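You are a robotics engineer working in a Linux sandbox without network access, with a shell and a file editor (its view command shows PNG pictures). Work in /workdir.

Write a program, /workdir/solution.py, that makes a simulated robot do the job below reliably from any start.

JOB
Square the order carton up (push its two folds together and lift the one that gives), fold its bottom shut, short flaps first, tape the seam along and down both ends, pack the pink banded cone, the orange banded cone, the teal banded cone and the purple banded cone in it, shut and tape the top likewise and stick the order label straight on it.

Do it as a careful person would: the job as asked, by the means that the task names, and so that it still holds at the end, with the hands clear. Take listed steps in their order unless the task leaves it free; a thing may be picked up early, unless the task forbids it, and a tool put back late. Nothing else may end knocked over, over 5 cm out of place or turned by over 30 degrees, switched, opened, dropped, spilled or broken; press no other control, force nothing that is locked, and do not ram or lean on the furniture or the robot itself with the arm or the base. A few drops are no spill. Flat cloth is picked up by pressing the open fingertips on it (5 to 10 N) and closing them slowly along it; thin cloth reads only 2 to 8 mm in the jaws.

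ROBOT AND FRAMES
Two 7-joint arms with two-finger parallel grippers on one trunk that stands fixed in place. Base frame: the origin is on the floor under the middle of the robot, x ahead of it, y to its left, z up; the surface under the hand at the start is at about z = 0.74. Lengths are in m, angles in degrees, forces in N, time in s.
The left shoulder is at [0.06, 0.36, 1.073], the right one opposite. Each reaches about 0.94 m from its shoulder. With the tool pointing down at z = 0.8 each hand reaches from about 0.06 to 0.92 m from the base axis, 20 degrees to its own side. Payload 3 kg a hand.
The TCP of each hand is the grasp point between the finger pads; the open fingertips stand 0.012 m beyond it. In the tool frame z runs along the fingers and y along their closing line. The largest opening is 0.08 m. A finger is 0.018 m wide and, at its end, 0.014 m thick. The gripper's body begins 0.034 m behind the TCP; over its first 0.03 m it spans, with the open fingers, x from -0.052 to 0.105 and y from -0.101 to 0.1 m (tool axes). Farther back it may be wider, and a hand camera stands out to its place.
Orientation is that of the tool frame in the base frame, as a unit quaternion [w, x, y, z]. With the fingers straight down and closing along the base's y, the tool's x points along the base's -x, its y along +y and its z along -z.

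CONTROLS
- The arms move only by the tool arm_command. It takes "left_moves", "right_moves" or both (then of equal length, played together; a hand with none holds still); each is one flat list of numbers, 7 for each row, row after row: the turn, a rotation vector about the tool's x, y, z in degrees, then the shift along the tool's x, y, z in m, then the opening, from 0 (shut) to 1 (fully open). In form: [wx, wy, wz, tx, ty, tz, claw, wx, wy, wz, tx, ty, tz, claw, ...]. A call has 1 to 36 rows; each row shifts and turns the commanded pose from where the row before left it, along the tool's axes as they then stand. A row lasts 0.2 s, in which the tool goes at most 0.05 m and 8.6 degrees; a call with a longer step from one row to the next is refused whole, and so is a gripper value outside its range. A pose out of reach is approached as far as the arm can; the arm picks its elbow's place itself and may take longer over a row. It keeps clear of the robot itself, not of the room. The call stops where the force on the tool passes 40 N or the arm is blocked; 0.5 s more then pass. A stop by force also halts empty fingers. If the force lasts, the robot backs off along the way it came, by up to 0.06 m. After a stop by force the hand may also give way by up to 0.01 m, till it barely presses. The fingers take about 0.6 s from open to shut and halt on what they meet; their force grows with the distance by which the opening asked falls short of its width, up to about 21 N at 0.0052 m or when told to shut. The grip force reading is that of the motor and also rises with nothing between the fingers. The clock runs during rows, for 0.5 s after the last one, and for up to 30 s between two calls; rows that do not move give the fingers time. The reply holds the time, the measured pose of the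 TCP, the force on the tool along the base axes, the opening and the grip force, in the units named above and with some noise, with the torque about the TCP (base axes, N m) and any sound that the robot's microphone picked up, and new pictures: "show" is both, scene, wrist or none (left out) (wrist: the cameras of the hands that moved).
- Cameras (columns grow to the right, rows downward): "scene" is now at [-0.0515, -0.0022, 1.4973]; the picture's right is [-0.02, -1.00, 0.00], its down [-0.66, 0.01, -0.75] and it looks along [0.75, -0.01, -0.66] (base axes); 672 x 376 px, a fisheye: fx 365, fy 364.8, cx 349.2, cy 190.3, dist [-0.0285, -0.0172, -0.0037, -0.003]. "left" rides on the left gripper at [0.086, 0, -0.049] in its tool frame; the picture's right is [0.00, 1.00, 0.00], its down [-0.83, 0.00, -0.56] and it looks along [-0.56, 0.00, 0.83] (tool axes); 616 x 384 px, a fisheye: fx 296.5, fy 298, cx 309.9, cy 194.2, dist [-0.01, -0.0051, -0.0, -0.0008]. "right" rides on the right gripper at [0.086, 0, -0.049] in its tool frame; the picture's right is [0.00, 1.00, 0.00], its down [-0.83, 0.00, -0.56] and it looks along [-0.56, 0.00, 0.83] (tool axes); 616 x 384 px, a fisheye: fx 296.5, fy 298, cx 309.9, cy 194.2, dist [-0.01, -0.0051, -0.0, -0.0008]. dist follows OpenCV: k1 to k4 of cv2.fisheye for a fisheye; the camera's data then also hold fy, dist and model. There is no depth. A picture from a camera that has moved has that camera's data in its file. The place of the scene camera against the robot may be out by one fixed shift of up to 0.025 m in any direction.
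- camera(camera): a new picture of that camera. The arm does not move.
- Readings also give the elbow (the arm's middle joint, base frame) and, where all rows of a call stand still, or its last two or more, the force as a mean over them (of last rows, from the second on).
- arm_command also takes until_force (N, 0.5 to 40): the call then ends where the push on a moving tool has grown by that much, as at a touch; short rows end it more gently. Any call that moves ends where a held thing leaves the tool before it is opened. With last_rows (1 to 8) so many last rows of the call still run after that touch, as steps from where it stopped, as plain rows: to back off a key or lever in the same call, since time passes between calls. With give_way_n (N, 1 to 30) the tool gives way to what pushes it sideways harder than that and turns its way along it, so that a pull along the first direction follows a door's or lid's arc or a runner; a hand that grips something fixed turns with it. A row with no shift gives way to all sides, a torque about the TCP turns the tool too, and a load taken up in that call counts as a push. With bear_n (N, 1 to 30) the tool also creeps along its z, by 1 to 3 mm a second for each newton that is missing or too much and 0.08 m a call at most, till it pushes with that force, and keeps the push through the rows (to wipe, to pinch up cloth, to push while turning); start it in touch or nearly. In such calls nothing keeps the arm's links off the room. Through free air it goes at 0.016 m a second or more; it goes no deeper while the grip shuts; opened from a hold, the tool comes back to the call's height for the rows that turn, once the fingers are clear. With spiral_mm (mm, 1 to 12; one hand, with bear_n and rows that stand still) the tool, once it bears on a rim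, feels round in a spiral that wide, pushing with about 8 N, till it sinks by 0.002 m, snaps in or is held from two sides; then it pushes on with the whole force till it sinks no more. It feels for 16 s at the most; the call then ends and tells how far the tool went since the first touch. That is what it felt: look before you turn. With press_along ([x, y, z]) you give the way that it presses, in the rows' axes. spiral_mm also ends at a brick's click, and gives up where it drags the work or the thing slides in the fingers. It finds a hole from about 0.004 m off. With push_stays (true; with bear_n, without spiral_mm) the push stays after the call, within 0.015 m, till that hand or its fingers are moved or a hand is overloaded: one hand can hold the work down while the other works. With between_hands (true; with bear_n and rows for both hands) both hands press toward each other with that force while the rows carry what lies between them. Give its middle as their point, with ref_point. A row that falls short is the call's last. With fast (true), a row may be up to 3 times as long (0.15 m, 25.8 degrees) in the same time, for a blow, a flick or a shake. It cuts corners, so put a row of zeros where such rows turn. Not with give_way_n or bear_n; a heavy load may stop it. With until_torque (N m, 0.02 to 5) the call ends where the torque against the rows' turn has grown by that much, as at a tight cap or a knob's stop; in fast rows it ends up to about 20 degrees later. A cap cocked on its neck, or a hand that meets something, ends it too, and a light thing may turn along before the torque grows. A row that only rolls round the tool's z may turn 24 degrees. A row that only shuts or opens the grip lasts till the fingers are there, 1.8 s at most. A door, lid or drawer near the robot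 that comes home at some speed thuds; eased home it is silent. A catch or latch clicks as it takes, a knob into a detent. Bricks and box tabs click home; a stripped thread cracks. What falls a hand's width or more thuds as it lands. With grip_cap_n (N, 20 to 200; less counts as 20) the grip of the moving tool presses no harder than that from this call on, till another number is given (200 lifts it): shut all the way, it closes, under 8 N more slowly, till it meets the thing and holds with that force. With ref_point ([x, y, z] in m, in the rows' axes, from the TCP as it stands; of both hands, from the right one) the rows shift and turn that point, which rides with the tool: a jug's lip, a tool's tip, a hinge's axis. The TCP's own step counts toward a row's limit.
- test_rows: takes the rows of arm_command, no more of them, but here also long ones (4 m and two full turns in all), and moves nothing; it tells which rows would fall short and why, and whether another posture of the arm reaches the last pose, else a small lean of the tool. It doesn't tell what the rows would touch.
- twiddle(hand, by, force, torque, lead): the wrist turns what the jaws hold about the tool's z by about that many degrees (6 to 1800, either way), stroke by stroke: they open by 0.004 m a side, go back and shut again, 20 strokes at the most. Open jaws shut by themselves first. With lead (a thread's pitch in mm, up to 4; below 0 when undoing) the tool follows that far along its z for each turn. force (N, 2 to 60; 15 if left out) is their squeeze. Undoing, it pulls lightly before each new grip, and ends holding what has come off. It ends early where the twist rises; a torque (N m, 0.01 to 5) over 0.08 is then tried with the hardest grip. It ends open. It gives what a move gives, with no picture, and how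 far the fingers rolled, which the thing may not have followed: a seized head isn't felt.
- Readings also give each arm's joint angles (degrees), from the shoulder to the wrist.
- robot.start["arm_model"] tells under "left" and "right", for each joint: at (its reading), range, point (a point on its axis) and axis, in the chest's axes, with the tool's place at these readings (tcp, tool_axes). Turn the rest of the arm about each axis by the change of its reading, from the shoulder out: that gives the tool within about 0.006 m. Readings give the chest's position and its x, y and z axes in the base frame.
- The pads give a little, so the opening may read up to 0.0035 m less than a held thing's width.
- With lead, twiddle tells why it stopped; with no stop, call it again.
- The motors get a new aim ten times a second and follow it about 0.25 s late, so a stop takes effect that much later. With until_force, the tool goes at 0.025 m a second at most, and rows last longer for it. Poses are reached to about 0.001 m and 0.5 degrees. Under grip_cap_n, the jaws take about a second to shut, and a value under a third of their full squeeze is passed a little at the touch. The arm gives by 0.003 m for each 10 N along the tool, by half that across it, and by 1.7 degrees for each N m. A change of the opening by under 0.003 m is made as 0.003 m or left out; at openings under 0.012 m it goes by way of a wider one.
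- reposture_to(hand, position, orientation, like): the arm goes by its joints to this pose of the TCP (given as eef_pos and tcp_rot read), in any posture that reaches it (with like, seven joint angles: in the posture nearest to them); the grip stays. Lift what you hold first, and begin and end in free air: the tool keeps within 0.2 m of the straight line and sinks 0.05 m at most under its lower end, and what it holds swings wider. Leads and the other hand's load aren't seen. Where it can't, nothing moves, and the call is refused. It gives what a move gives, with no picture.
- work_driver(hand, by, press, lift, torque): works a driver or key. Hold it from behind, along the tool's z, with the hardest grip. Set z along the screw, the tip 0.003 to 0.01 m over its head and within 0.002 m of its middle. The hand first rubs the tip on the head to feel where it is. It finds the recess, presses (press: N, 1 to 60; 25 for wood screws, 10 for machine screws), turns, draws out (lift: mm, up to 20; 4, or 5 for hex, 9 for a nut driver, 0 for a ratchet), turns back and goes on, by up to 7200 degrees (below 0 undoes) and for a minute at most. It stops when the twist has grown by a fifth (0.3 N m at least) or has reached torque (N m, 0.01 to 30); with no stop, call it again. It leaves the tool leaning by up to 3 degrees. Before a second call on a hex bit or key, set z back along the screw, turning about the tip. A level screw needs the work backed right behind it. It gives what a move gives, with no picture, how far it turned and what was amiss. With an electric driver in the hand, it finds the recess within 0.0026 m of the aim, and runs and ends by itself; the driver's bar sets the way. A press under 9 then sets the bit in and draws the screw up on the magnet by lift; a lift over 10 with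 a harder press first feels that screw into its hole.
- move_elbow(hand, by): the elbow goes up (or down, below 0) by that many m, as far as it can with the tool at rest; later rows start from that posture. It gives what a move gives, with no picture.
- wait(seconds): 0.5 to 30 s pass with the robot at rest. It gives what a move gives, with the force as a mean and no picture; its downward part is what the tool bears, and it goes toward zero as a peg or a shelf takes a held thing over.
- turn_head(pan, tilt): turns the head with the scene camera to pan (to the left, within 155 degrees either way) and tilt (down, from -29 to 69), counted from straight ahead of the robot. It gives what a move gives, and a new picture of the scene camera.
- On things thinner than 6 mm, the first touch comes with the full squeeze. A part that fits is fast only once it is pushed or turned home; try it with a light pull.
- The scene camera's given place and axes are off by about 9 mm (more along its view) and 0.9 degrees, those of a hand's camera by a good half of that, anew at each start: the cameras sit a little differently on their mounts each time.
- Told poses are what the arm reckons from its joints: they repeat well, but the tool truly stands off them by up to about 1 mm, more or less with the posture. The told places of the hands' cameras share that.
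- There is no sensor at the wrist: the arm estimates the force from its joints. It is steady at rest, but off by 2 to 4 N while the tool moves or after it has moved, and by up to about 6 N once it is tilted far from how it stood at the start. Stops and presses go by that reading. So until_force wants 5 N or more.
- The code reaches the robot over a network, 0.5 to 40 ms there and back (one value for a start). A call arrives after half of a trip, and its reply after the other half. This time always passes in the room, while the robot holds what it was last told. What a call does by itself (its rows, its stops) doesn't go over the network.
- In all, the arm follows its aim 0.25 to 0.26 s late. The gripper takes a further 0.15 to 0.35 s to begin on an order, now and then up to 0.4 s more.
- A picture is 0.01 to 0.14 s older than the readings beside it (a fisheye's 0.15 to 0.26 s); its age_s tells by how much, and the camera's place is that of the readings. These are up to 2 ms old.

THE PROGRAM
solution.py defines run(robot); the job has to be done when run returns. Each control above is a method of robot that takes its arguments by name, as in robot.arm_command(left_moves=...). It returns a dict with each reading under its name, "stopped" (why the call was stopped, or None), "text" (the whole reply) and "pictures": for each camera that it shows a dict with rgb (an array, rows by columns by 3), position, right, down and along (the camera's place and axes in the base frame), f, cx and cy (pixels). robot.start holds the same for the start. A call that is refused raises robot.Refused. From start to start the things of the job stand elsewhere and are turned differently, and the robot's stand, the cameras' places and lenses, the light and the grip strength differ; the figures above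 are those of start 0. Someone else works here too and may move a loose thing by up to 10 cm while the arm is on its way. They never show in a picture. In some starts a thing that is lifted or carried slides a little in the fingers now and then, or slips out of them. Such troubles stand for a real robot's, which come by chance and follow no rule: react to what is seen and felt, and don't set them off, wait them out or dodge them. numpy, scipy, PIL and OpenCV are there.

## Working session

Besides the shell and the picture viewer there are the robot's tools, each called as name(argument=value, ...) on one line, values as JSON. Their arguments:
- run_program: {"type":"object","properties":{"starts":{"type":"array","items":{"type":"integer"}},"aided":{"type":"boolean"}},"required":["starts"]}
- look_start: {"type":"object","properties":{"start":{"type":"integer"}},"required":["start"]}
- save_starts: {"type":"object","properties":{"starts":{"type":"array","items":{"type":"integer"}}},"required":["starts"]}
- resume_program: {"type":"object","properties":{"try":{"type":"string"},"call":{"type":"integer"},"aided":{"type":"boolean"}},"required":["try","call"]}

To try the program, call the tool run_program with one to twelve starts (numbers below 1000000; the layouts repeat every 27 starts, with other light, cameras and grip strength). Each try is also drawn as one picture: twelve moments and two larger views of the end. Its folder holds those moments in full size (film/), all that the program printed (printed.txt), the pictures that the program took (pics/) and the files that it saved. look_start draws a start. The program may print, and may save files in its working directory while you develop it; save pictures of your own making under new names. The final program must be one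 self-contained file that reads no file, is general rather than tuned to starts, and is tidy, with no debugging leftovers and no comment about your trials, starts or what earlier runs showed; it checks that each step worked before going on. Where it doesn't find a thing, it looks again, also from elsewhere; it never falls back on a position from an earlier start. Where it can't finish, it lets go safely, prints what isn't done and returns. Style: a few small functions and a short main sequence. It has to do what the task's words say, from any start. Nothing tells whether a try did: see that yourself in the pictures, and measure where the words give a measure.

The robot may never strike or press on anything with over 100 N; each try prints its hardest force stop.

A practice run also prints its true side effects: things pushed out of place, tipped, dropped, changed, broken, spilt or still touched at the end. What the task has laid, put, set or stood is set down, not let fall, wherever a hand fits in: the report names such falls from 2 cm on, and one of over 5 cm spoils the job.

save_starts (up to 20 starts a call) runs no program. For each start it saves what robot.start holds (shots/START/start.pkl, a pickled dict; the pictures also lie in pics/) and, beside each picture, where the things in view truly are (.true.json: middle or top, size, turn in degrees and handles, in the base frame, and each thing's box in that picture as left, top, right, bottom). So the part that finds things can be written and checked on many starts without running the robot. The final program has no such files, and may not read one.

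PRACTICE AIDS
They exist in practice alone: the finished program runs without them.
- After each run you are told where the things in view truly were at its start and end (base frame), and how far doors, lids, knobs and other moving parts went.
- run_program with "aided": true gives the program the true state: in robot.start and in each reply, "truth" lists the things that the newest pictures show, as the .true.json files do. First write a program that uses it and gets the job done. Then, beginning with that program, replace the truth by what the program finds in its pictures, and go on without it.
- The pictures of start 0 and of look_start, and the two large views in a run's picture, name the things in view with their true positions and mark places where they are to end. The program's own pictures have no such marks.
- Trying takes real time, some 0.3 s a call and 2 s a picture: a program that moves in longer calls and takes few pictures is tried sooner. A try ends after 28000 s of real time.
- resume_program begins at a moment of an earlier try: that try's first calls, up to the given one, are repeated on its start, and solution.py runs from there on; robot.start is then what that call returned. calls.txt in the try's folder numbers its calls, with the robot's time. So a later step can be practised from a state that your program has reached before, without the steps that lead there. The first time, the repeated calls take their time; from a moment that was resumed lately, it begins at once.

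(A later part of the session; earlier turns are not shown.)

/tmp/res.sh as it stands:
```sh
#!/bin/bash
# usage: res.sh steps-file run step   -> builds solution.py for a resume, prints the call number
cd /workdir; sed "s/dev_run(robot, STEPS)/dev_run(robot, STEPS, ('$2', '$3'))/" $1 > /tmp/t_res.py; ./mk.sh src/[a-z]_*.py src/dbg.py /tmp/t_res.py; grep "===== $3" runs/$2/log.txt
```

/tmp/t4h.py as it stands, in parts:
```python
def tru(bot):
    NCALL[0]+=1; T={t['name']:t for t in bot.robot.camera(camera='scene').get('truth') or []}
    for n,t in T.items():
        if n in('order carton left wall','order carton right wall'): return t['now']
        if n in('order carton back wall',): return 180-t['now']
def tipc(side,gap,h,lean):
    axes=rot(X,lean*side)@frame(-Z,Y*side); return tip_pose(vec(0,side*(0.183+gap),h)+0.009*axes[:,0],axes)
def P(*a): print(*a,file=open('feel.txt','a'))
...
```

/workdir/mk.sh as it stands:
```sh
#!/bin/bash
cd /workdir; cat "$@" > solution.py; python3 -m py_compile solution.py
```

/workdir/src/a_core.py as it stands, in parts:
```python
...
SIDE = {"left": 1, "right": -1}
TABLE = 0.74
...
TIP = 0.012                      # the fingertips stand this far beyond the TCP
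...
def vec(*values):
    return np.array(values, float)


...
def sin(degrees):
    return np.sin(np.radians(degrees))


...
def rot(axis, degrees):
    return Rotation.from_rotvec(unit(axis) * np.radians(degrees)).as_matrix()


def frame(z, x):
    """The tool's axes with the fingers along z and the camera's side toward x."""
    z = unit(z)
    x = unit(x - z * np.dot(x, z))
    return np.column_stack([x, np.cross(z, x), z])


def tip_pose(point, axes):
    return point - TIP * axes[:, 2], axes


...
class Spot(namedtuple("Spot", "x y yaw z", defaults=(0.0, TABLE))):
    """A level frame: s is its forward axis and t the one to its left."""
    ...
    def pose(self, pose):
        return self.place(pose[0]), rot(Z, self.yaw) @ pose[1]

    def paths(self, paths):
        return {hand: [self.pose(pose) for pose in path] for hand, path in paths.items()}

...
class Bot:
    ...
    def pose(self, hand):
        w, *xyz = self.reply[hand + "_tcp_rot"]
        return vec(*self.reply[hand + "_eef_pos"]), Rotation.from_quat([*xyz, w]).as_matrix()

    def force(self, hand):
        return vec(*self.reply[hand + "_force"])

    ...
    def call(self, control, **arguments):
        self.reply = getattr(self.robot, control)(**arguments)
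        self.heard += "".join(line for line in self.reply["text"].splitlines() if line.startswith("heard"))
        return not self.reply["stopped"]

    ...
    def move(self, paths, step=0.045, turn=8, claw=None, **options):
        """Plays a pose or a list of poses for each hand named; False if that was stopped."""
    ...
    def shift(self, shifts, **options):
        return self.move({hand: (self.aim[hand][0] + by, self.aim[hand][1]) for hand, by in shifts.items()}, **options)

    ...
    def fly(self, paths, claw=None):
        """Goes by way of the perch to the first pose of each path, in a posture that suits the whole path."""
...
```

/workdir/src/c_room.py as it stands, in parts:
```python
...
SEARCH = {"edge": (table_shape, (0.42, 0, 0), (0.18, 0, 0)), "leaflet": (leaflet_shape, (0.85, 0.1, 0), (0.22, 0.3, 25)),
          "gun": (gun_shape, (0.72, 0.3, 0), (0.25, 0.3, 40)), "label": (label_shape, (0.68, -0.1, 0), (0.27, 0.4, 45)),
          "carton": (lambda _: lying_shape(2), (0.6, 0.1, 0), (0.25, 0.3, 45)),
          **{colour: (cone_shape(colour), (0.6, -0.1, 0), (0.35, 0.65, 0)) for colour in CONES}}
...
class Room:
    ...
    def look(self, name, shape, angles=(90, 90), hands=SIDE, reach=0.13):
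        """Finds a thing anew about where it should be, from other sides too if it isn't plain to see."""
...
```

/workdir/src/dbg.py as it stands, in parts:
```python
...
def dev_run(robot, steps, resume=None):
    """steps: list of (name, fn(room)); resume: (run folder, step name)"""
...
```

```bash
cd /workdir; cat /tmp/t4h.py - > /tmp/t4.py <<'E'
def shape(room):
    bot=room.bot; p=vec(.5,-.33,TABLE)
    bot.fly({'right':(p+Z*.1,frame(-Z,-Y))},claw=1)
    for name,claw,ax,ls in (('side',1,X,(0,8,16,25,35)),('side-',1,X,(-8,-20)),('back',0,Y,(0,8,16,28))):
        out=[]
        for l in ls:
            R=rot(ax,l)@frame(-Z,-Y); h=(.009 if ax is X else .014)*abs(sin(l))
            bot.move({'right':tip_pose(p+Z*(h+.01),R)},claw=claw); bot.move({'right':tip_pose(p+Z*(h-.004),R)},step=.004)
            q,Q=bot.pose('right'); out.append('%d:%.1f(%.0fN)'%(l,(q+TIP*Q[:,2]-p)[2]*1e3,bot.force('right')[2]))
            bot.shift({'right':Z*.02})
        P(name,*out)
def hard(room,vs):
    bot=room.bot; spot=room.look("carton", SEARCH["carton"][0]).spot
    def go(gl,gr,hl,hr,ll,lr,**k): return bot.move(spot.paths({'left':[tipc(1,gl,hl,ll)],'right':[tipc(-1,gr,hr,lr)]}),**k)
    bot.fly(spot.paths({'left':[tipc(1,.012,.12,0),tipc(1,.012,0,0)],'right':[tipc(-1,.012,.12,0),tipc(-1,.012,0,0)]}),claw=1)
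    f=lambda:(bot.force('left')-bot.force('right'))@spot.t/2
    for ll,lr,hl,hr in vs:
        go(.012,.012,.02,.02,ll,lr); go(.012,.012,hl,hr,ll,lr); g=-.002; out=[]
        for _ in range(6):
            go(g,g,hl,hr,ll,lr,step=.004)
            if f()>27: break
            g-=max(.001,(30-f())/2600)
        out.append('g%.0f f%.0f a%s'%(g*1e3,f(),tru(bot)))
        for up in (.012,.03,.05):
            go(g,g-up*up/.72,hl,hr+up,ll,lr,step=.004); bot.call('wait',seconds=2); out.append('f%.0f a%s'%(f(),tru(bot)))
        go(g+.006,g+.006,hl,hr+.002,ll,lr,step=.005); go(.012,.012,hl,hr+.002,ll,lr,step=.005)
        P((ll,lr,hl,hr),' | '.join(out))
def s_x(room):
    room.spots['carton']=Spot(.55,.032,-24.8); room.bot.aim={h:room.bot.pose(h) for h in SIDE}
    shape(room); hard(room,[(0,0,.0005,.001),(4,4,.0005,.003),(0,0,.004,.008),(-4,8,.002,.002),(0,0,.005,.001)])
STEPS=[('open',s_x)]
def run(robot): dev_run(robot, STEPS)
E
/tmp/res.sh /tmp/t4.py 065_start103 open
```

```text
===== open after call 71
```

resume_program(try="065_start103", call=103, aided=true)

```text
start 103: the program ran to its end; ended at 339 s after 136 calls; force stops 5, the hardest at 40 N; side effects: order carton left is still touched; picture: runs/067_start103/film.png
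truly, at the start (base frame, m): pink banded cone middle [0.479, -0.284, 0.787], turned -75.0 degrees; order carton inside top [0.538, 0.113, 0.818], turned -88.0 degrees; orange banded cone middle [0.443, -0.189, 0.787], turned 71.0 degrees; teal banded cone middle [0.77, 0.071, 0.787], turned -177.0 degrees; purple banded cone middle [0.43, -0.1, 0.787], turned -58.0 degrees; order label middle [0.642, -0.22, 0.815], turned -114.0 degrees; label feeder middle [0.666, -0.231, 0.777], turned -114.0 degrees; order carton right bottom flap middle [0.504, -0.069, 0.744], turned to -0.0 degrees (shut 90.0, open 0.0); order carton left wall middle [0.591, 0.145, 0.748], turned to 2.0 degrees (shut 90.0, open 0.0); order carton back bottom flap middle [0.499, -0.039, 0.751], turned to 0.0 degrees (shut 90.0, open 0.0); order carton left bottom flap middle [0.496, 0.141, 0.748], turned to 0.0 degrees (shut 90.0, open 0.0); order carton right wall middle [0.599, -0.065, 0.744], turned to 2.0 degrees (shut 90.0, open 0.0); red tape gun middle [0.637, 0.325, 0.769], turned -3.0 degrees; order carton left top flap middle [0.686, 0.149, 0.748], turned to 0.0 degrees (shut 90.0, open 0.0); order carton back wall middle [0.598, -0.035, 0.751], turned to 178.0 degrees (shut 90.0, open 0.0); order carton front bottom flap middle [0.493, 0.111, 0.742], turned to 0.0 degrees (shut 90.0, open 0.0)
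truly, at the end (base frame, m): pink banded cone middle [0.512, -0.538, 0.758], turned 13.0 degrees; order carton inside top [0.578, 0.218, 0.818], turned -114.0 degrees; orange banded cone middle [0.624, -0.469, 0.787], turned 71.0 degrees; teal banded cone middle [0.554, -0.57, 0.787], turned -178.0 degrees; purple banded cone middle [0.445, -0.549, 0.787], turned -58.0 degrees; order label middle [0.642, -0.22, 0.815], turned -114.0 degrees; order carton left wall middle [0.64, 0.223, 0.748], turned to 2.0 degrees (shut 90.0, open 0.0); order carton left top flap middle [0.727, 0.185, 0.748], turned to -0.0 degrees (shut 90.0, open 0.0); order carton left bottom flap middle [0.553, 0.262, 0.748], turned to -0.1 degrees (shut 90.0, open 0.0); order carton front top flap middle [0.718, 0.155, 0.742], turned to 0.2 degrees (shut 90.0, open 0.0); order carton front bottom flap middle [0.538, 0.236, 0.742], turned to 0.3 degrees (shut 90.0, open 0.0); red tape gun middle [0.645, 0.345, 0.769], turned -13.0 degrees; order carton back wall middle [0.566, 0.059, 0.751], turned to 178.0 degrees (shut 90.0, open 0.0); order carton back top flap middle [0.656, 0.019, 0.751], turned to 0.0 degrees (shut 90.0, open 0.0); order carton back bottom flap middle [0.476, 0.1, 0.751], turned to 0.0 degrees (shut 90.0, open 0.0); order carton right wall middle [0.554, 0.032, 0.744], turned to 2.0 degrees (shut 90.0, open 0.0)
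truly, parts that move: order carton right bottom flap turns from 90 (shut) to 0 (open) degrees: -0 at the start, -0 to -0 on the way, 0 at the end; order carton left wall turns from 90 (shut) to 0 (open) degrees: 2 at the start, 2 to 24.1 on the way, 2 at the end; order carton back bottom flap turns from 90 (shut) to 0 (open) degrees: 0 at the start, 0 to 0 on the way, 0 at the end; order carton left bottom flap turns from 90 (shut) to 0 (open) degrees: 0 at the start, -0.1 to 0 on the way, -0.1 at the end; order carton right wall turns from 90 (shut) to 0 (open) degrees: 2 at the start, 2 to 2 on the way, 2 at the end; order carton left top flap turns from 90 (shut) to 0 (open) degrees: 0 at the start, 0 to 0 on the way, -0 at the end; order carton back wall turns from 90 (shut) to 0 (open) degrees: 178 at the start, 155.9 to 178 on the way, 178 at the end; order carton front bottom flap turns from 90 (shut) to 0 (open) degrees: 0 at the start, 0 to 0.3 on the way, 0.3 at the end
```

```bash
cd /workdir; cat runs/067*/feel.txt
```

```text
side 0:0.5(15N) 8:1.6(15N) 16:2.7(14N) 25:4.3(18N) 35:5.6(18N)
side- -8:1.7(15N) -20:3.6(18N)
back 0:0.5(1N) 8:2.2(14N) 16:4.2(16N) 28:6.7(15N)
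(0, 0, 0.0005, 0.001) g-16 f30 a2.0 | f28 a2.0 | f28 a2.4 | f26 a19.6
(4, 4, 0.0005, 0.003) g-15 f28 a2.0 | f28 a5.6 | f27 a13.1 | f23 a21.8
(0, 0, 0.004, 0.008) g-16 f29 a2.0 | f29 a6.5 | f28 a14.2 | f24 a22.4
(-4, 8, 0.002, 0.002) g-14 f29 a4.2 | f28 a8.2 | f26 a15.6 | f21 a24.1
(0, 0, 0.005, 0.001) g-60 f0 a2.0 | f15 a2.0 | f2 a2.0 | f1 a2.0
```

```bash
cd /workdir; wc -l src/*.py; cat mk.sh; cat src/a_core.py
```

```text
  284 src/a_core.py
  291 src/b_see.py
  128 src/c_room.py
  138 src/d_paths.py
   78 src/dbg.py
  207 src/e_steps.py
  227 src/f_seal.py
    8 src/t1.py
 1361 total
#!/bin/bash
cd /workdir; cat "$@" > solution.py; python3 -m py_compile solution.py
"""Squares up the order carton, tapes its bottom, packs four cones, tapes its top and labels it."""
from collections import namedtuple
from contextlib import suppress
from functools import reduce
from itertools import combinations

import cv2
import numpy as np
from scipy import ndimage, optimize
from scipy.spatial.transform import Rotation

X, Y, Z = np.eye(3)
SIDE = {"left": 1, "right": -1}
TABLE = 0.74
CRUISE = 1.13                    # a hand at this height clears everything on the table
TIP = 0.012                      # the fingertips stand this far beyond the TCP
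LENS = np.array([0.086, 0, -0.049])
LENS_AXES = np.array([[0, -0.8268, -0.5625], [1, 0, 0], [0, -0.5625, 0.8268]])


class Failed(Exception):
    """A step could not be done."""


# ---------------------------------------------------------------- geometry

def vec(*values):
    return np.array(values, float)


def unit(v):
    return np.asarray(v, float) / np.linalg.norm(v)


def sin(degrees):
    return np.sin(np.radians(degrees))


def cos(degrees):
    return np.cos(np.radians(degrees))


def rot(axis, degrees):
    return Rotation.from_rotvec(unit(axis) * np.radians(degrees)).as_matrix()


def frame(z, x):
    """The tool's axes with the fingers along z and the camera's side toward x."""
    z = unit(z)
    x = unit(x - z * np.dot(x, z))
    return np.column_stack([x, np.cross(z, x), z])


def tip_pose(point, axes):
    return point - TIP * axes[:, 2], axes


def raised(pose, by):
    return pose[0] + Z * by, pose[1]


def pair(*poses):
    """A path of the left hand about a thing's middle, with the right hand opposite."""
    half = rot(Z, 180)
    return {"left": list(poses), "right": [(half @ point, half @ axes) for point, axes in poses]}


def above(paths, by):
    """The first pose of each path, raised."""
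    return {hand: [raised(path[0], by)] for hand, path in paths.items()}


def joined(*parts):
    return {hand: [pose for part in parts for pose in part.get(hand, [])] for hand in SIDE
            if any(hand in part for part in parts)}


def view_pose(eye, target, down):
    """The tool's pose that has its camera at eye, looking at target."""
    along = unit(target - eye)
    down = unit(down - along * np.dot(down, along))
    axes = np.column_stack([np.cross(down, along), down, along]) @ LENS_AXES.T
    return eye - axes @ LENS, frame(axes[:, 2], axes[:, 0])


class Spot(namedtuple("Spot", "x y yaw z", defaults=(0.0, TABLE))):
    """A level frame: s is its forward axis and t the one to its left."""

    @property
    def s(self):
        return vec(cos(self.yaw), sin(self.yaw), 0)

    @property
    def t(self):
        return vec(-sin(self.yaw), cos(self.yaw), 0)

    def at(self, s=0.0, t=0.0, z=0.0):
        return vec(self.x, self.y, self.z + z) + self.s * s + self.t * t

    def place(self, points):
        return self.at() + np.asarray(points) @ np.array([self.s, self.t, Z])

    def local(self, points):
        return (np.asarray(points) - self.at()) @ np.array([self.s, self.t, Z]).T

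    def pose(self, pose):
        return self.place(pose[0]), rot(Z, self.yaw) @ pose[1]

    def paths(self, paths):
        return {hand: [self.pose(pose) for pose in path] for hand, path in paths.items()}

    def shifted(self, s=0.0, t=0.0, turn=0.0, z=0.0):
        return Spot(*self.at(s, t)[:2], self.yaw + turn, self.z + z)

    def toward(self, other, part):
        return Spot(*(vec(*self) * (1 - part) + vec(*other) * part))

    def near(self, other, distance, degrees):
        return np.hypot(self.x - other.x, self.y - other.y) < distance and abs(self.yaw - other.yaw) < degrees


# ---------------------------------------------------------------- the robot

class Arm:
    """The kinematics of one arm, to choose a posture that lasts through a whole path."""

    def __init__(self, start, hand):
        model, chest = start["arm_model"][hand], np.array(start["chest position"])
        self.home, self.limits = np.array(model["at"]), np.array(model["range"]) + [4, -4]
        self.points, self.axes = np.array(model["point"]) + chest, np.array([unit(a) for a in model["axis"]])
        self.tool = np.array(model["tcp"]) + chest, np.array(model["tool_axes"]).T

    def forward(self, joints):
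        turn, shift, points, axes = np.eye(3), np.zeros(3), [], []
        steps = Rotation.from_rotvec(self.axes * np.radians(joints - self.home)[:, None]).as_matrix()
        for axis, point, step in zip(self.axes, self.points, steps):
            points.append(turn @ point + shift)
            axes.append(turn @ axis)
            turn, shift = turn @ step, shift + turn @ (point - step @ point)
        return turn @ self.tool[0] + shift, turn @ self.tool[1], np.array(points), np.array(axes)

    def inverse(self, pose, joints):
        for _ in range(30):
            tcp, tool, points, axes = self.forward(joints)
            error = np.r_[pose[0] - tcp, 0.3 * Rotation.from_matrix(pose[1] @ tool.T).as_rotvec()]
            jacobian = np.vstack([np.cross(axes, tcp - points).T, 0.3 * axes.T])
            inverse = jacobian.T @ np.linalg.inv(jacobian @ jacobian.T + 1e-4 * np.eye(6))
            elbow_up = vec(0, 0, -0.3 * np.radians(joints[2]), 0, 0, 0, 0)
            step = np.degrees(inverse @ error + (np.eye(7) - inverse @ jacobian) @ elbow_up)
            joints = np.clip(joints + step * min(1, 25 / (np.abs(step).max() + 1e-9)), *self.limits.T)
            if np.abs(step).max() < 0.2:
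                break
        return joints, np.linalg.norm(error)

    def posture(self, path):
        """The joint angles at the path's first pose from which the rest is the easiest."""
        choices = []
        for seed in ((10, 15, 0, 115, roll, 60, spin) for roll in (-90, 0, 90) for spin in (-150, -45, 60)):
            joints = first = self.inverse(path[0], vec(*seed))[0]
            cost = 0
            for pose in path:
                joints, error = self.inverse(pose, joints)
                margin = min((joints - self.limits[:, 0]).min(), (self.limits[:, 1] - joints).min())
                cost += 100 * error + (abs(joints[2]) + abs(joints[4])) / 300 + max(0, 16 - margin) / 30
            choices.append((cost, list(first)))
        return min(choices)[1]


class Bot:
    """The robot, moved by poses (position, axes) in the base frame."""

    def __init__(self, robot):
        self.robot, self.reply, self.heard = robot, robot.start, ""
        self.arms = {hand: Arm(robot.start, hand) for hand in SIDE}
        self.aim = {hand: self.pose(hand) for hand in SIDE}
        self.claw = {hand: min(1.0, self.opening(hand) / 0.08) for hand in SIDE}
        self.mount = {hand: np.zeros(6) for hand in SIDE}
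        self.white = {hand: np.zeros(3) for hand in SIDE}
        self.pinning = None      # the hand that has to stay where it is, holding flaps down

    def pose(self, hand):
        w, *xyz = self.reply[hand + "_tcp_rot"]
        return vec(*self.reply[hand + "_eef_pos"]), Rotation.from_quat([*xyz, w]).as_matrix()

    def force(self, hand):
        return vec(*self.reply[hand + "_force"])

    def opening(self, hand):
        return self.reply[hand + "_opening"]

    def lag(self, hand):
        """How far the hand stands off its commanded place."""
        return self.pose(hand)[0] - self.aim[hand][0]

    def call(self, control, **arguments):
        self.reply = getattr(self.robot, control)(**arguments)
        self.heard += "".join(line for line in self.reply["text"].splitlines() if line.startswith("heard"))
        return not self.reply["stopped"]

    def rows(self, paths, step, turn):
        """Straight paths cut into rows of equal number: for each hand a list of (row, pose after it)."""
        now, rows = dict(self.aim), {hand: [] for hand in paths}
        for goals in zip(*paths.values()):
            legs = {hand: (goal[0] - now[hand][0], Rotation.from_matrix(now[hand][1].T @ goal[1]).as_rotvec())
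                    for hand, goal in zip(paths, goals)}
            count = int(max(max(np.linalg.norm(shift) / step, np.degrees(np.linalg.norm(spin)) / turn)
                            for shift, spin in legs.values()) * 0.999) + 1
            for hand, (shift, spin) in legs.items():
                for _ in range(count):
                    position, axes = now[hand]
                    now[hand] = position + shift / count, axes @ Rotation.from_rotvec(spin / count).as_matrix()
                    rows[hand].append(([*np.degrees(spin / count), *(axes.T @ shift / count), self.claw[hand]], now[hand]))
        return rows

    def move(self, paths, step=0.045, turn=8, claw=None, **options):
        """Plays a pose or a list of poses for each hand named; False if that was stopped."""
        paths = {hand: path if isinstance(path, list) else [path] for hand, path in paths.items()}
        if claw is not None:
            self.claw.update(dict.fromkeys(paths, claw))
        rows = self.rows(paths, step, turn)
        for first in range(0, len(rows[next(iter(rows))]), 36):
            part = {hand: rows[hand][first:first + 36] for hand in rows}
            moves = {hand + "_moves": [float(v) for row, _ in part[hand] for v in row] for hand in part}
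            free = self.call("arm_command", **moves, **options)
            self.aim.update({hand: part[hand][-1][1] if free else self.pose(hand) for hand in part})
            if not free:
                return False
        return True

    def shift(self, shifts, **options):
        return self.move({hand: (self.aim[hand][0] + by, self.aim[hand][1]) for hand, by in shifts.items()}, **options)

    def grip(self, hand, claw):
        self.shift({hand: 0 * Z}, claw=claw)
        return self.opening(hand)

    def clear(self):
        """Takes the hands up and out to their own sides, above everything on the table."""
        self.move({hand: [raised(pose, max(0, CRUISE - pose[0][2])), (self.perch(hand), pose[1])]
                   for hand, pose in self.aim.items() if hand != self.pinning})

    @staticmethod
    def perch(hand, aside=0.27):
        return vec(0.5, aside * SIDE[hand], 1.18)

    def fly(self, paths, claw=None):
        """Goes by way of the perch to the first pose of each path, in a posture that suits the whole path."""
        paths = {hand: path if isinstance(path, list) else [path] for hand, path in paths.items()}
        self.clear()
        for hand, path in paths.items():
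            pose = self.perch(hand, 0.27 if len(paths) > 1 else np.clip(path[0][0][1] * SIDE[hand], 0.1, 0.4)), path[0][1]
            x, y, z, w = Rotation.from_matrix(pose[1]).as_quat().tolist()
            try:
                free = self.call("reposture_to", hand=hand, position=pose[0].tolist(), orientation=[w, x, y, z],
                                 like=[float(v) for v in self.arms[hand].posture([pose] + path)])
                self.aim[hand] = pose if free else self.pose(hand)
            except self.robot.Refused:
                self.move({hand: pose})
        return self.move({hand: path[0] for hand, path in paths.items()}, claw=claw)

    def press(self, ways, force, stiffness, reach, lever=None):
        """Moves the hands along their ways till they push with that force; False if nothing resists within reach.

        The push of a held thing's end, at lever in the tool's frame, is told by its torque."""
        def push(hand):
            if lever is None:
                return -self.force(hand) @ ways[hand]
            moment = np.cross(self.aim[hand][1] @ lever, ways[hand])
            return -vec(*self.reply[hand + "_torque"]) @ moment / (moment @ moment)

        free, gone = np.mean([push(hand) for hand in ways]), 0
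        while gone < reach:
            felt = np.mean([push(hand) for hand in ways]) - free
            if felt > 0.85 * force:
                return True
            step = max((force - felt) / stiffness, 0.0005)
            self.shift({hand: way * step for hand, way in ways.items()}, step=0.004)
            gone += step
        return False

    def picture(self, hand):
        self.call("wait", seconds=0.5)
        data = self.robot.camera(camera=hand)["pictures"][hand]
        return Picture(data, self.mount[hand], self.white[hand])
```

```bash
cd /workdir; cat src/d_paths.py src/t1.py src/dbg.py
```

```text
# ---------------------------------------------------------------- paths, each in the frame of the thing it works on

def slanted(way, degrees, x):
    """The tool's axes with the fingers along a level way, dipped by that much."""
    return frame(way * cos(degrees) - Z * sin(degrees), x)


def footprint(points):
    """Points all round a carton with these corners, below the table's top so that its edge counts too."""
    return np.vstack(outline(*points, points[0], piece=0.09)) * [1, 1, 0] - 0.05 * Z


def fold_paths(angles, gap):
    """Fingertips against the flat carton's two folds, the right one raised by each of the angles."""
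    right = []
    for angle in angles:
        wall, lean = max(0, 0.0415 - 0.057 * cos(angle) / sin(angle)), np.interp(angle, (12, 45), (20, 0))
        height = 0.002 + 0.15 * (sin(angle) - sin(2)) - 0.004 * max(0, angle - 50) / 30
        axes = rot(X, -lean) @ frame(-Z, -Y)
        right.append(tip_pose(vec(0, 0.15 * (1 - cos(angle)) - 0.183 - gap - wall, height) + 0.0105 * axes[:, 0], axes))
    axes = rot(X, 20) @ frame(-Z, Y)
    return {"left": [tip_pose(vec(0, 0.183 + gap, 0.002) + 0.0105 * axes[:, 0], axes)] * len(right), "right": right}


def pinch_pose(angle, side, back=0.0, up=0.0):
    """The hand of that side at the upper bottom flap of the lying carton."""
    axes = slanted(X, 35, Y * side) @ rot(Y, 15)
    return vec(-0.117, 0.12 - 0.15 * cos(angle), 0.012 + 0.15 * sin(angle) + up) - back * axes[:, 2], axes


def stand_path(angle, side):
    point, axes = pinch_pose(angle, side)
    pivot = vec(0.135, point[1], 0)
    return [(pivot + rot(Y, turn) @ (point - pivot) - X * 0.2 * turn / 90 + Z * min(0.015, turn / 1000),
             rot(Y, turn * 55 / 90) @ axes) for turn in np.linspace(7.5, 90, 12)]


def diagonal(angle):
    """Half the standing carton's diagonal between its first folds, and its turn from the long walls."""
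    corner = corners(angle, 0)[0]
    return np.linalg.norm(corner), np.degrees(np.arctan2(corner[1], corner[0]))


def corner_pose(angle, gap=0.0):
    """Shut fingertips on a fold of the standing carton, whose diagonal lies along t."""
    return tip_pose(vec(0, diagonal(angle)[0] + 0.002 + gap, 0.16), slanted(-Y, 12, Z))


def clasp(height, gap, roll=0.0):
    """Fingertips on both long walls, nearly level so that their pads bear, with the hands rolled about t."""
    return {hand: [tip_pose(vec(0, (0.08 + gap) * side, height), rot(Y, roll) @ slanted(-Y * side, 7 * cos(roll), Z))]
            for hand, side in SIDE.items()}


def flap_pose(hinge, out, angle, radius, axes, face, gap=0.0, finger=0):
    """Fingertips on the outer (face 1) or inner (-1) side of a flap that is folded inward by that angle."""
    along, normal = Z * cos(angle) - out * sin(angle), (out * cos(angle) + Z * sin(angle)) * face
    gap += 0.002 + 0.009 * abs(normal @ axes[:, 0]) + 0.007 * abs(normal @ axes[:, 1])
    if face > 0:
        lean = np.degrees(np.arcsin(-axes[:, 2] @ out))
        gap += (FLAP - radius) * np.tan(np.radians(max(0, -angle - lean)))
    return tip_pose(hinge + radius * along + gap * normal + finger * 0.047 * axes[:, 1] * np.sign(axes[:, 1] @ out), axes)


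def short_pose(top, angle, face, gap=0.0):
    axes = rot(Y, 5) @ frame(-Z, Y * cos(20) + X * sin(20))
    radius = np.interp(angle, (0, 90, 170), (0.058, 0.04, 0.033))
    return flap_pose(vec(0.107, 0, top - 0.004), X, angle, radius, axes, face, gap, finger=1)


def long_pose(top, angle, face, gap=0.0):
    axes = slanted(-Y, 27 if face > 0 else 75, Y)
    return flap_pose(vec(0, 0.077, top), Y, angle, np.interp(angle, (0, 90), (0.058, 0.038)), axes, face, gap)


def pin_pose(top, s, t, heading, lean, up):
    """Fingertips on the shut flaps, pointing toward the heading."""
    way = rot(Z, heading) @ X
    return tip_pose(vec(s, t, top + 0.002 + 0.009 * sin(lean) + up), slanted(way, 90 - lean, -way))


ROLLER = vec(0.184, 0.034, 0)    # the tape gun's roller, from the grasp on its handle
HUB = vec(0.0772, -0.027, -0.0246)    # and the middle of its roll's upper face
PRYING = 0.00035                 # the jaws open by this for each degree that the handle is twisted between them
NEAR_END = [(-0.12, -depth, -3) for depth in (0.05, 0.03, 0.01)]    # the roller's places and leans on the end walls
FAR_END = [(0.12, -depth, 58) for depth in (0.012, 0.031, 0.05)]
DROOP = 14                       # the gun's weight turns it in the jaws, by up to twice this
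GUN = np.vstack([ring(ROLLER + Z * z, 0.012, 4) for z in (-0.03, 0.03)] + [ring(vec(0.077, -0.026, z), 0.056) for z in (-0.03, 0.03)]
                + [lattice((-0.11, -0.06), (-0.012, 0.012), 0)]) @ rot(Y, DROOP)


def roller_pose(top, s, z, lean, t=0.0, slide=0.0, droop=DROOP, pry=0.0):
    """The left hand with the gun's roller at s along the seam and z over it, the handle leaning forward.

    The gun has slid along the jaws, drooped between them and pried them apart by the last three."""
    axes = rot(Y, lean) @ frame(-Y, -Z)
    return vec(s, t, top + z) - axes @ (ROLLER + X * slide), axes @ rot(Z, pry) @ rot(Y, droop)


def handle_pose(up=0.0, ahead=0.0):
    """The left hand round the lying gun's handle."""
    return vec(ahead - 0.182, 0.033, 0.03 + up), frame(-Z, X)


def packing_poses(s, t):
    """The axes to take a cone with, and the pose that stands it there with the hand clear of the walls."""
    axes, lean = rot(X, 333 * t - 5) @ frame(-Z, -Y), rot(Y, -7 * np.sign(s))
    return axes, (vec(s, t, 0.008) + lean @ Z * 0.086, lean @ axes)


def label_pose(point, dip):
    return point, slanted(X, dip, -Y) @ rot(Y, 15)


def lay_path():
    """The label's near end, as the label is rolled down beside the seam."""
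    steps = [(0.057 - 0.106 * cos(slope), 0.106 * sin(slope), dip) for slope, dip in ((44, 35), (36, 35), (28, 38), (20, 42))]
    return [label_pose(vec(s, -0.037, UPRIGHT + 0.002 + z), dip) for s, z, dip in steps + [(-0.043, 0.03, 48)]]


Need = namedtuple("Need", "paths body yaws")   # what a step wants room for, and how the carton may be turned for it
BOX = footprint(corners(90, 0))
FLAT = np.vstack(rectangle((-0.135, 0.135), (-0.183, 0.183), 0) + [lattice((-0.06, 0.06), np.linspace(-0.12, 0.12, 4), 0)])
OPENING = Need(joined(fold_paths([2], 0.01), {"right": [pinch_pose(35, -1, 0.05)] + stand_path(35, -1)[::4]}),
               np.vstack([FLAT, lattice((-0.095, 0.095), (-0.17, 0.17), -0.05)]), (-28, 28))
SQUARING = Need(pair(corner_pose(38, 0.04)), footprint(corners(38, 0)) @ rot(Z, 74).T, (-25, 5))
SQUARED = Need(pair(corner_pose(120, 0.06)), footprint(corners(90, 0)) @ rot(Z, 55).T, (-28, -20))
LABELLING = Need(joined({"right": lay_path()}, clasp(0.09, 0.02)), BOX, (-15, 25))
FLIPPING = Need(joined(clasp(0.08, 0.025), clasp(0.08, 0)), BOX, (-12, 20))


def sealing(top):
    first = 0 if top == INVERTED else -55
    gun = {"left": [roller_pose(top, *place) for place in ((-0.13, -0.05, -3), (-0.1, 0.01, 12), (0.125, -0.05, 58))]}
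    flaps = pair(raised(short_pose(top, first / 2, 1, 0.012), 0.035), long_pose(top, first, 1, 0.015))
    return Need(joined(gun, flaps, clasp(0.117, 0.015, -180) if top == INVERTED else {}), np.vstack([BOX, swept(gun, GUN)]), (-4, 20))
def s_open(room): room.angle = open_out(room)
PLACES = (0.02, 0.048), (-0.02, 0.016), (0.02, -0.016), (-0.02, -0.048)
STEPS = [('find', Room.find_all), ('bench', clear_bench), ('open', s_open), ('stand', lambda r: stand_up(r, r.angle)), ('square', square_up),
         ('bring', lambda r: bring(r, sealing(INVERTED), tube_shape(INVERTED), lambda goal: carry(r, goal, INVERTED))),
         ('bottom', lambda r: seal(r, INVERTED)), ('flip', turn_over), ('splay', splay), ('pack', lambda r: [pack(r, c, p) for c, p in zip(CONES, PLACES)]),
         ('top', lambda r: seal(r, UPRIGHT)), ('label', stick_label), ('end', lambda r: r.bot.clear())]
def run(robot): dev_run(robot, STEPS)


# ---- debugging
import pickle, sys, time, os, traceback
np.set_printoptions(precision=4, suppress=True, linewidth=220)
TRUTH = {}; LOG = open('log.txt', 'w'); NPIC = [0]; NCALL = [0]
def log(*a): print(*a, file=LOG, flush=True)
def where(k=2):
    f = sys._getframe(k); names = []
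    while f and f.f_code.co_name != 'run':
        if f.f_code.co_name not in ('call', 'dcall', 'move', 'shift', 'dmove', '<lambda>', '<listcomp>', '<dictcomp>', 'dev_run', 'dlocate', 'dplan', 'grip'): names.append(f.f_code.co_name)
        f = f.f_back
    return '/'.join(names[::-1][-2:])
_move, _call, _picture, _locate, _plan = Bot.move, Bot.call, Bot.picture, locate, Room.plan
fmt = lambda s: '%.0f,%.0f,%.1f' % (s[0] * 1000, s[1] * 1000, s[2])
def note(rep):
    for t in rep.get('truth') or []:
        if isinstance(t, dict): TRUTH[t['name']] = t
def dcall(self, control, **a):
    NCALL[0] += 1
    try: r = _call(self, control, **a)
    except Exception as e: log('REFUSED', where(), control, str(e)[:150]); raise
    if control == 'reposture_to' and (self.reply['stopped'] or np.abs(np.subtract(a['like'], self.reply[a['hand'] + '_joint angles'])).max() > 25):
        log('  swing', a['hand'], np.round(a['like']), 'got', np.round(self.reply[a['hand'] + '_joint angles']), self.reply['stopped'] or '')
    return r
def dmove(self, paths, *a, **k):
    r = _move(self, paths, *a, **k); rep = self.reply; w = where(); s = '[%d %.0f] %s' % (NCALL[0], rep['clock'], w); bad = not r
    for h, path in paths.items():
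        q, Q = path[-1] if isinstance(path, list) else path; p, R = self.pose(h)
        ang = np.degrees(np.linalg.norm(Rotation.from_matrix(R.T @ Q).as_rotvec()))
        s += ' | %s %s e%s a%.0f F%s o%.0f' % (h[0], ','.join('%.0f' % v for v in p * 1000), ','.join('%.0f' % v for v in (p - q) * 1000), ang, ','.join('%.0f' % v for v in self.force(h)), self.opening(h) * 1000)
        if ('run_tape' in w or 'roll' in w) and h == 'left': s += ' T%.2f O%.1f' % (vec(*rep['left_torque']) @ R[:, 2], self.opening(h) * 1000)
        if ang > 4 or np.linalg.norm(p - q) > .015: s += ' !q' + ','.join('%.0f' % v for v in rep[h + '_joint angles']); bad = True
    heard = [l[:60] for l in rep['text'].split('\n') if l.startswith('heard')]
    if bad or heard or not ('fly' in w or 'clear' in w.split('/')[-1:] or 'survey' in w): log(s.replace('-0,', '0,').replace('-0 ', '0 '), ('STOP ' + rep['stopped'][:70]) if rep['stopped'] else '', *heard)
    return r
def dpicture(self, hand):
    self.call('wait', seconds=0.5); NCALL[0] += 1
    rep = self.robot.camera(camera=hand); data = rep['pictures'][hand]; TRUTH.clear(); note(rep); NPIC[0] += 1
    pickle.dump(dict(data=data, mount=self.mount[hand], white=self.white[hand], truth=dict(TRUTH), hand=hand), open('p%03d_%s_%s.pkl' % (NPIC[0], where().replace('/', '.'), hand), 'wb'))
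    p = Picture(data, self.mount[hand], self.white[hand]); p.truth = dict(TRUTH); p.n = NPIC[0]; return p
def true_carton(T):
    P = {k: np.array(t['centre'] if 'wall' in n else t['pivot']) for k in ('left', 'right', 'front', 'back') for n, t in T.items() if n.startswith('order carton ' + k) and ('flap' in n or 'centre' in t)}
    A = [unit(t['axis']) for n, t in T.items() if 'flap' in n and n.split()[2] in ('front', 'back')]
    C = [(P[a] + P[b]) / 2 for a, b in (('left', 'right'), ('front', 'back')) if a in P and b in P]
    return fmt([*C[-1][:2], (np.degrees(np.arctan2(A[0][1], A[0][0])) + 60) % 180 - 60]) if C and A else '?'
def dlocate(pictures, shape, guess, spread, angles=(0, 0)):
    f = _locate(pictures, shape, guess, spread, angles); T = {}
    for p in pictures: T.update(getattr(p, 'truth', {}))
    w = where(); c = 'carton' if any('card' == k for k in shape(0).patches) else ''
    log('  fit', w, [getattr(p, 'n', 0) for p in pictures if hasattr(p, 'n')], *shape(0).patches, fmt(f.spot), 'a%.0f c%.2f s%.2f' % f[1:], 'guess', fmt(guess), *(['true', true_carton(T), ' '.join('%s=%.0f' % (''.join(x[0] for x in n[13:].split()), t['now']) for n, t in sorted(T.items()) if 'now' in t and abs(t['now']) > 1.5)] if c and T else []))
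    if hasattr(pictures[0], 'n'): pickle.dump(dict(pics=[p.n for p in pictures], lines=[f.spot.place(l) for l in shape(f.angle).lines], fit=(tuple(f.spot), *f[1:]), guess=tuple(guess), spread=spread, angles=angles, shape=(shape.__qualname__.split('.')[0], {k: c.cell_contents for k, c in zip(shape.__code__.co_freevars, shape.__closure__ or ()) if k in ('top', 'out')})), open('f%03d.pkl' % pictures[-1].n, 'wb'))
    return f
def dplan(self, *a):
    s, c = _plan(self, *a); log('  plan', where(), fmt(s), 'cost %.2f here %.2f' % (c(s), c(self.spots['carton']))); return s, c
Bot.move, Bot.call, Bot.picture, locate, Room.plan = dmove, dcall, dpicture, dlocate, dplan
_slip = gun_slip
def gun_slip(bot):
    r = _slip(bot); log('  slip %.1f mm %.1f deg' % (r['slide'] * 1000, r['droop'])); return r
_attempts = attempts; ONCE = []
def attempts(what, count=3):
    for k in _attempts(what, count):
        if k: log('AGAIN', what); print('again', what)
        if k and any(w in what for w in ONCE): raise Failed('debug stop')
        yield k
def dev_run(robot, steps, resume=None):
    """steps: list of (name, fn(room)); resume: (run folder, step name)"""
    if resume:
        st = pickle.load(open('/workdir/runs/%s/st_%s.pkl' % resume, 'rb')); start = dict(robot.start)
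        robot.start.update({k: v for k, v in pickle.load(open('/workdir/shots/0/start.pkl', 'rb')).items() if k not in start})
    bot = Bot(robot); room = Room(bot)
    if resume:
        bot.aim, bot.claw, bot.mount, bot.white, NCALL[0], NPIC[0] = st['bot']; room.spots = {k: Spot(*v) for k, v in st['spots'].items()}; room.__dict__.update(st['more'])
        steps = steps[[n for n, _ in steps].index(resume[1]):]
    for name, fn in steps:
        pickle.dump(dict(bot=(bot.aim, bot.claw, bot.mount, bot.white, NCALL[0], NPIC[0]), spots={k: tuple(v) for k, v in room.spots.items()}, more={k: v for k, v in room.__dict__.items() if k in ('angle',)}), open('st_%s.pkl' % name, 'wb'))
        log('=====', name, 'after call', NCALL[0])
        try: fn(room)
        except Exception as e: log(traceback.format_exc()[-500:]); print('FAILED', name, repr(e)[:100]); return
```

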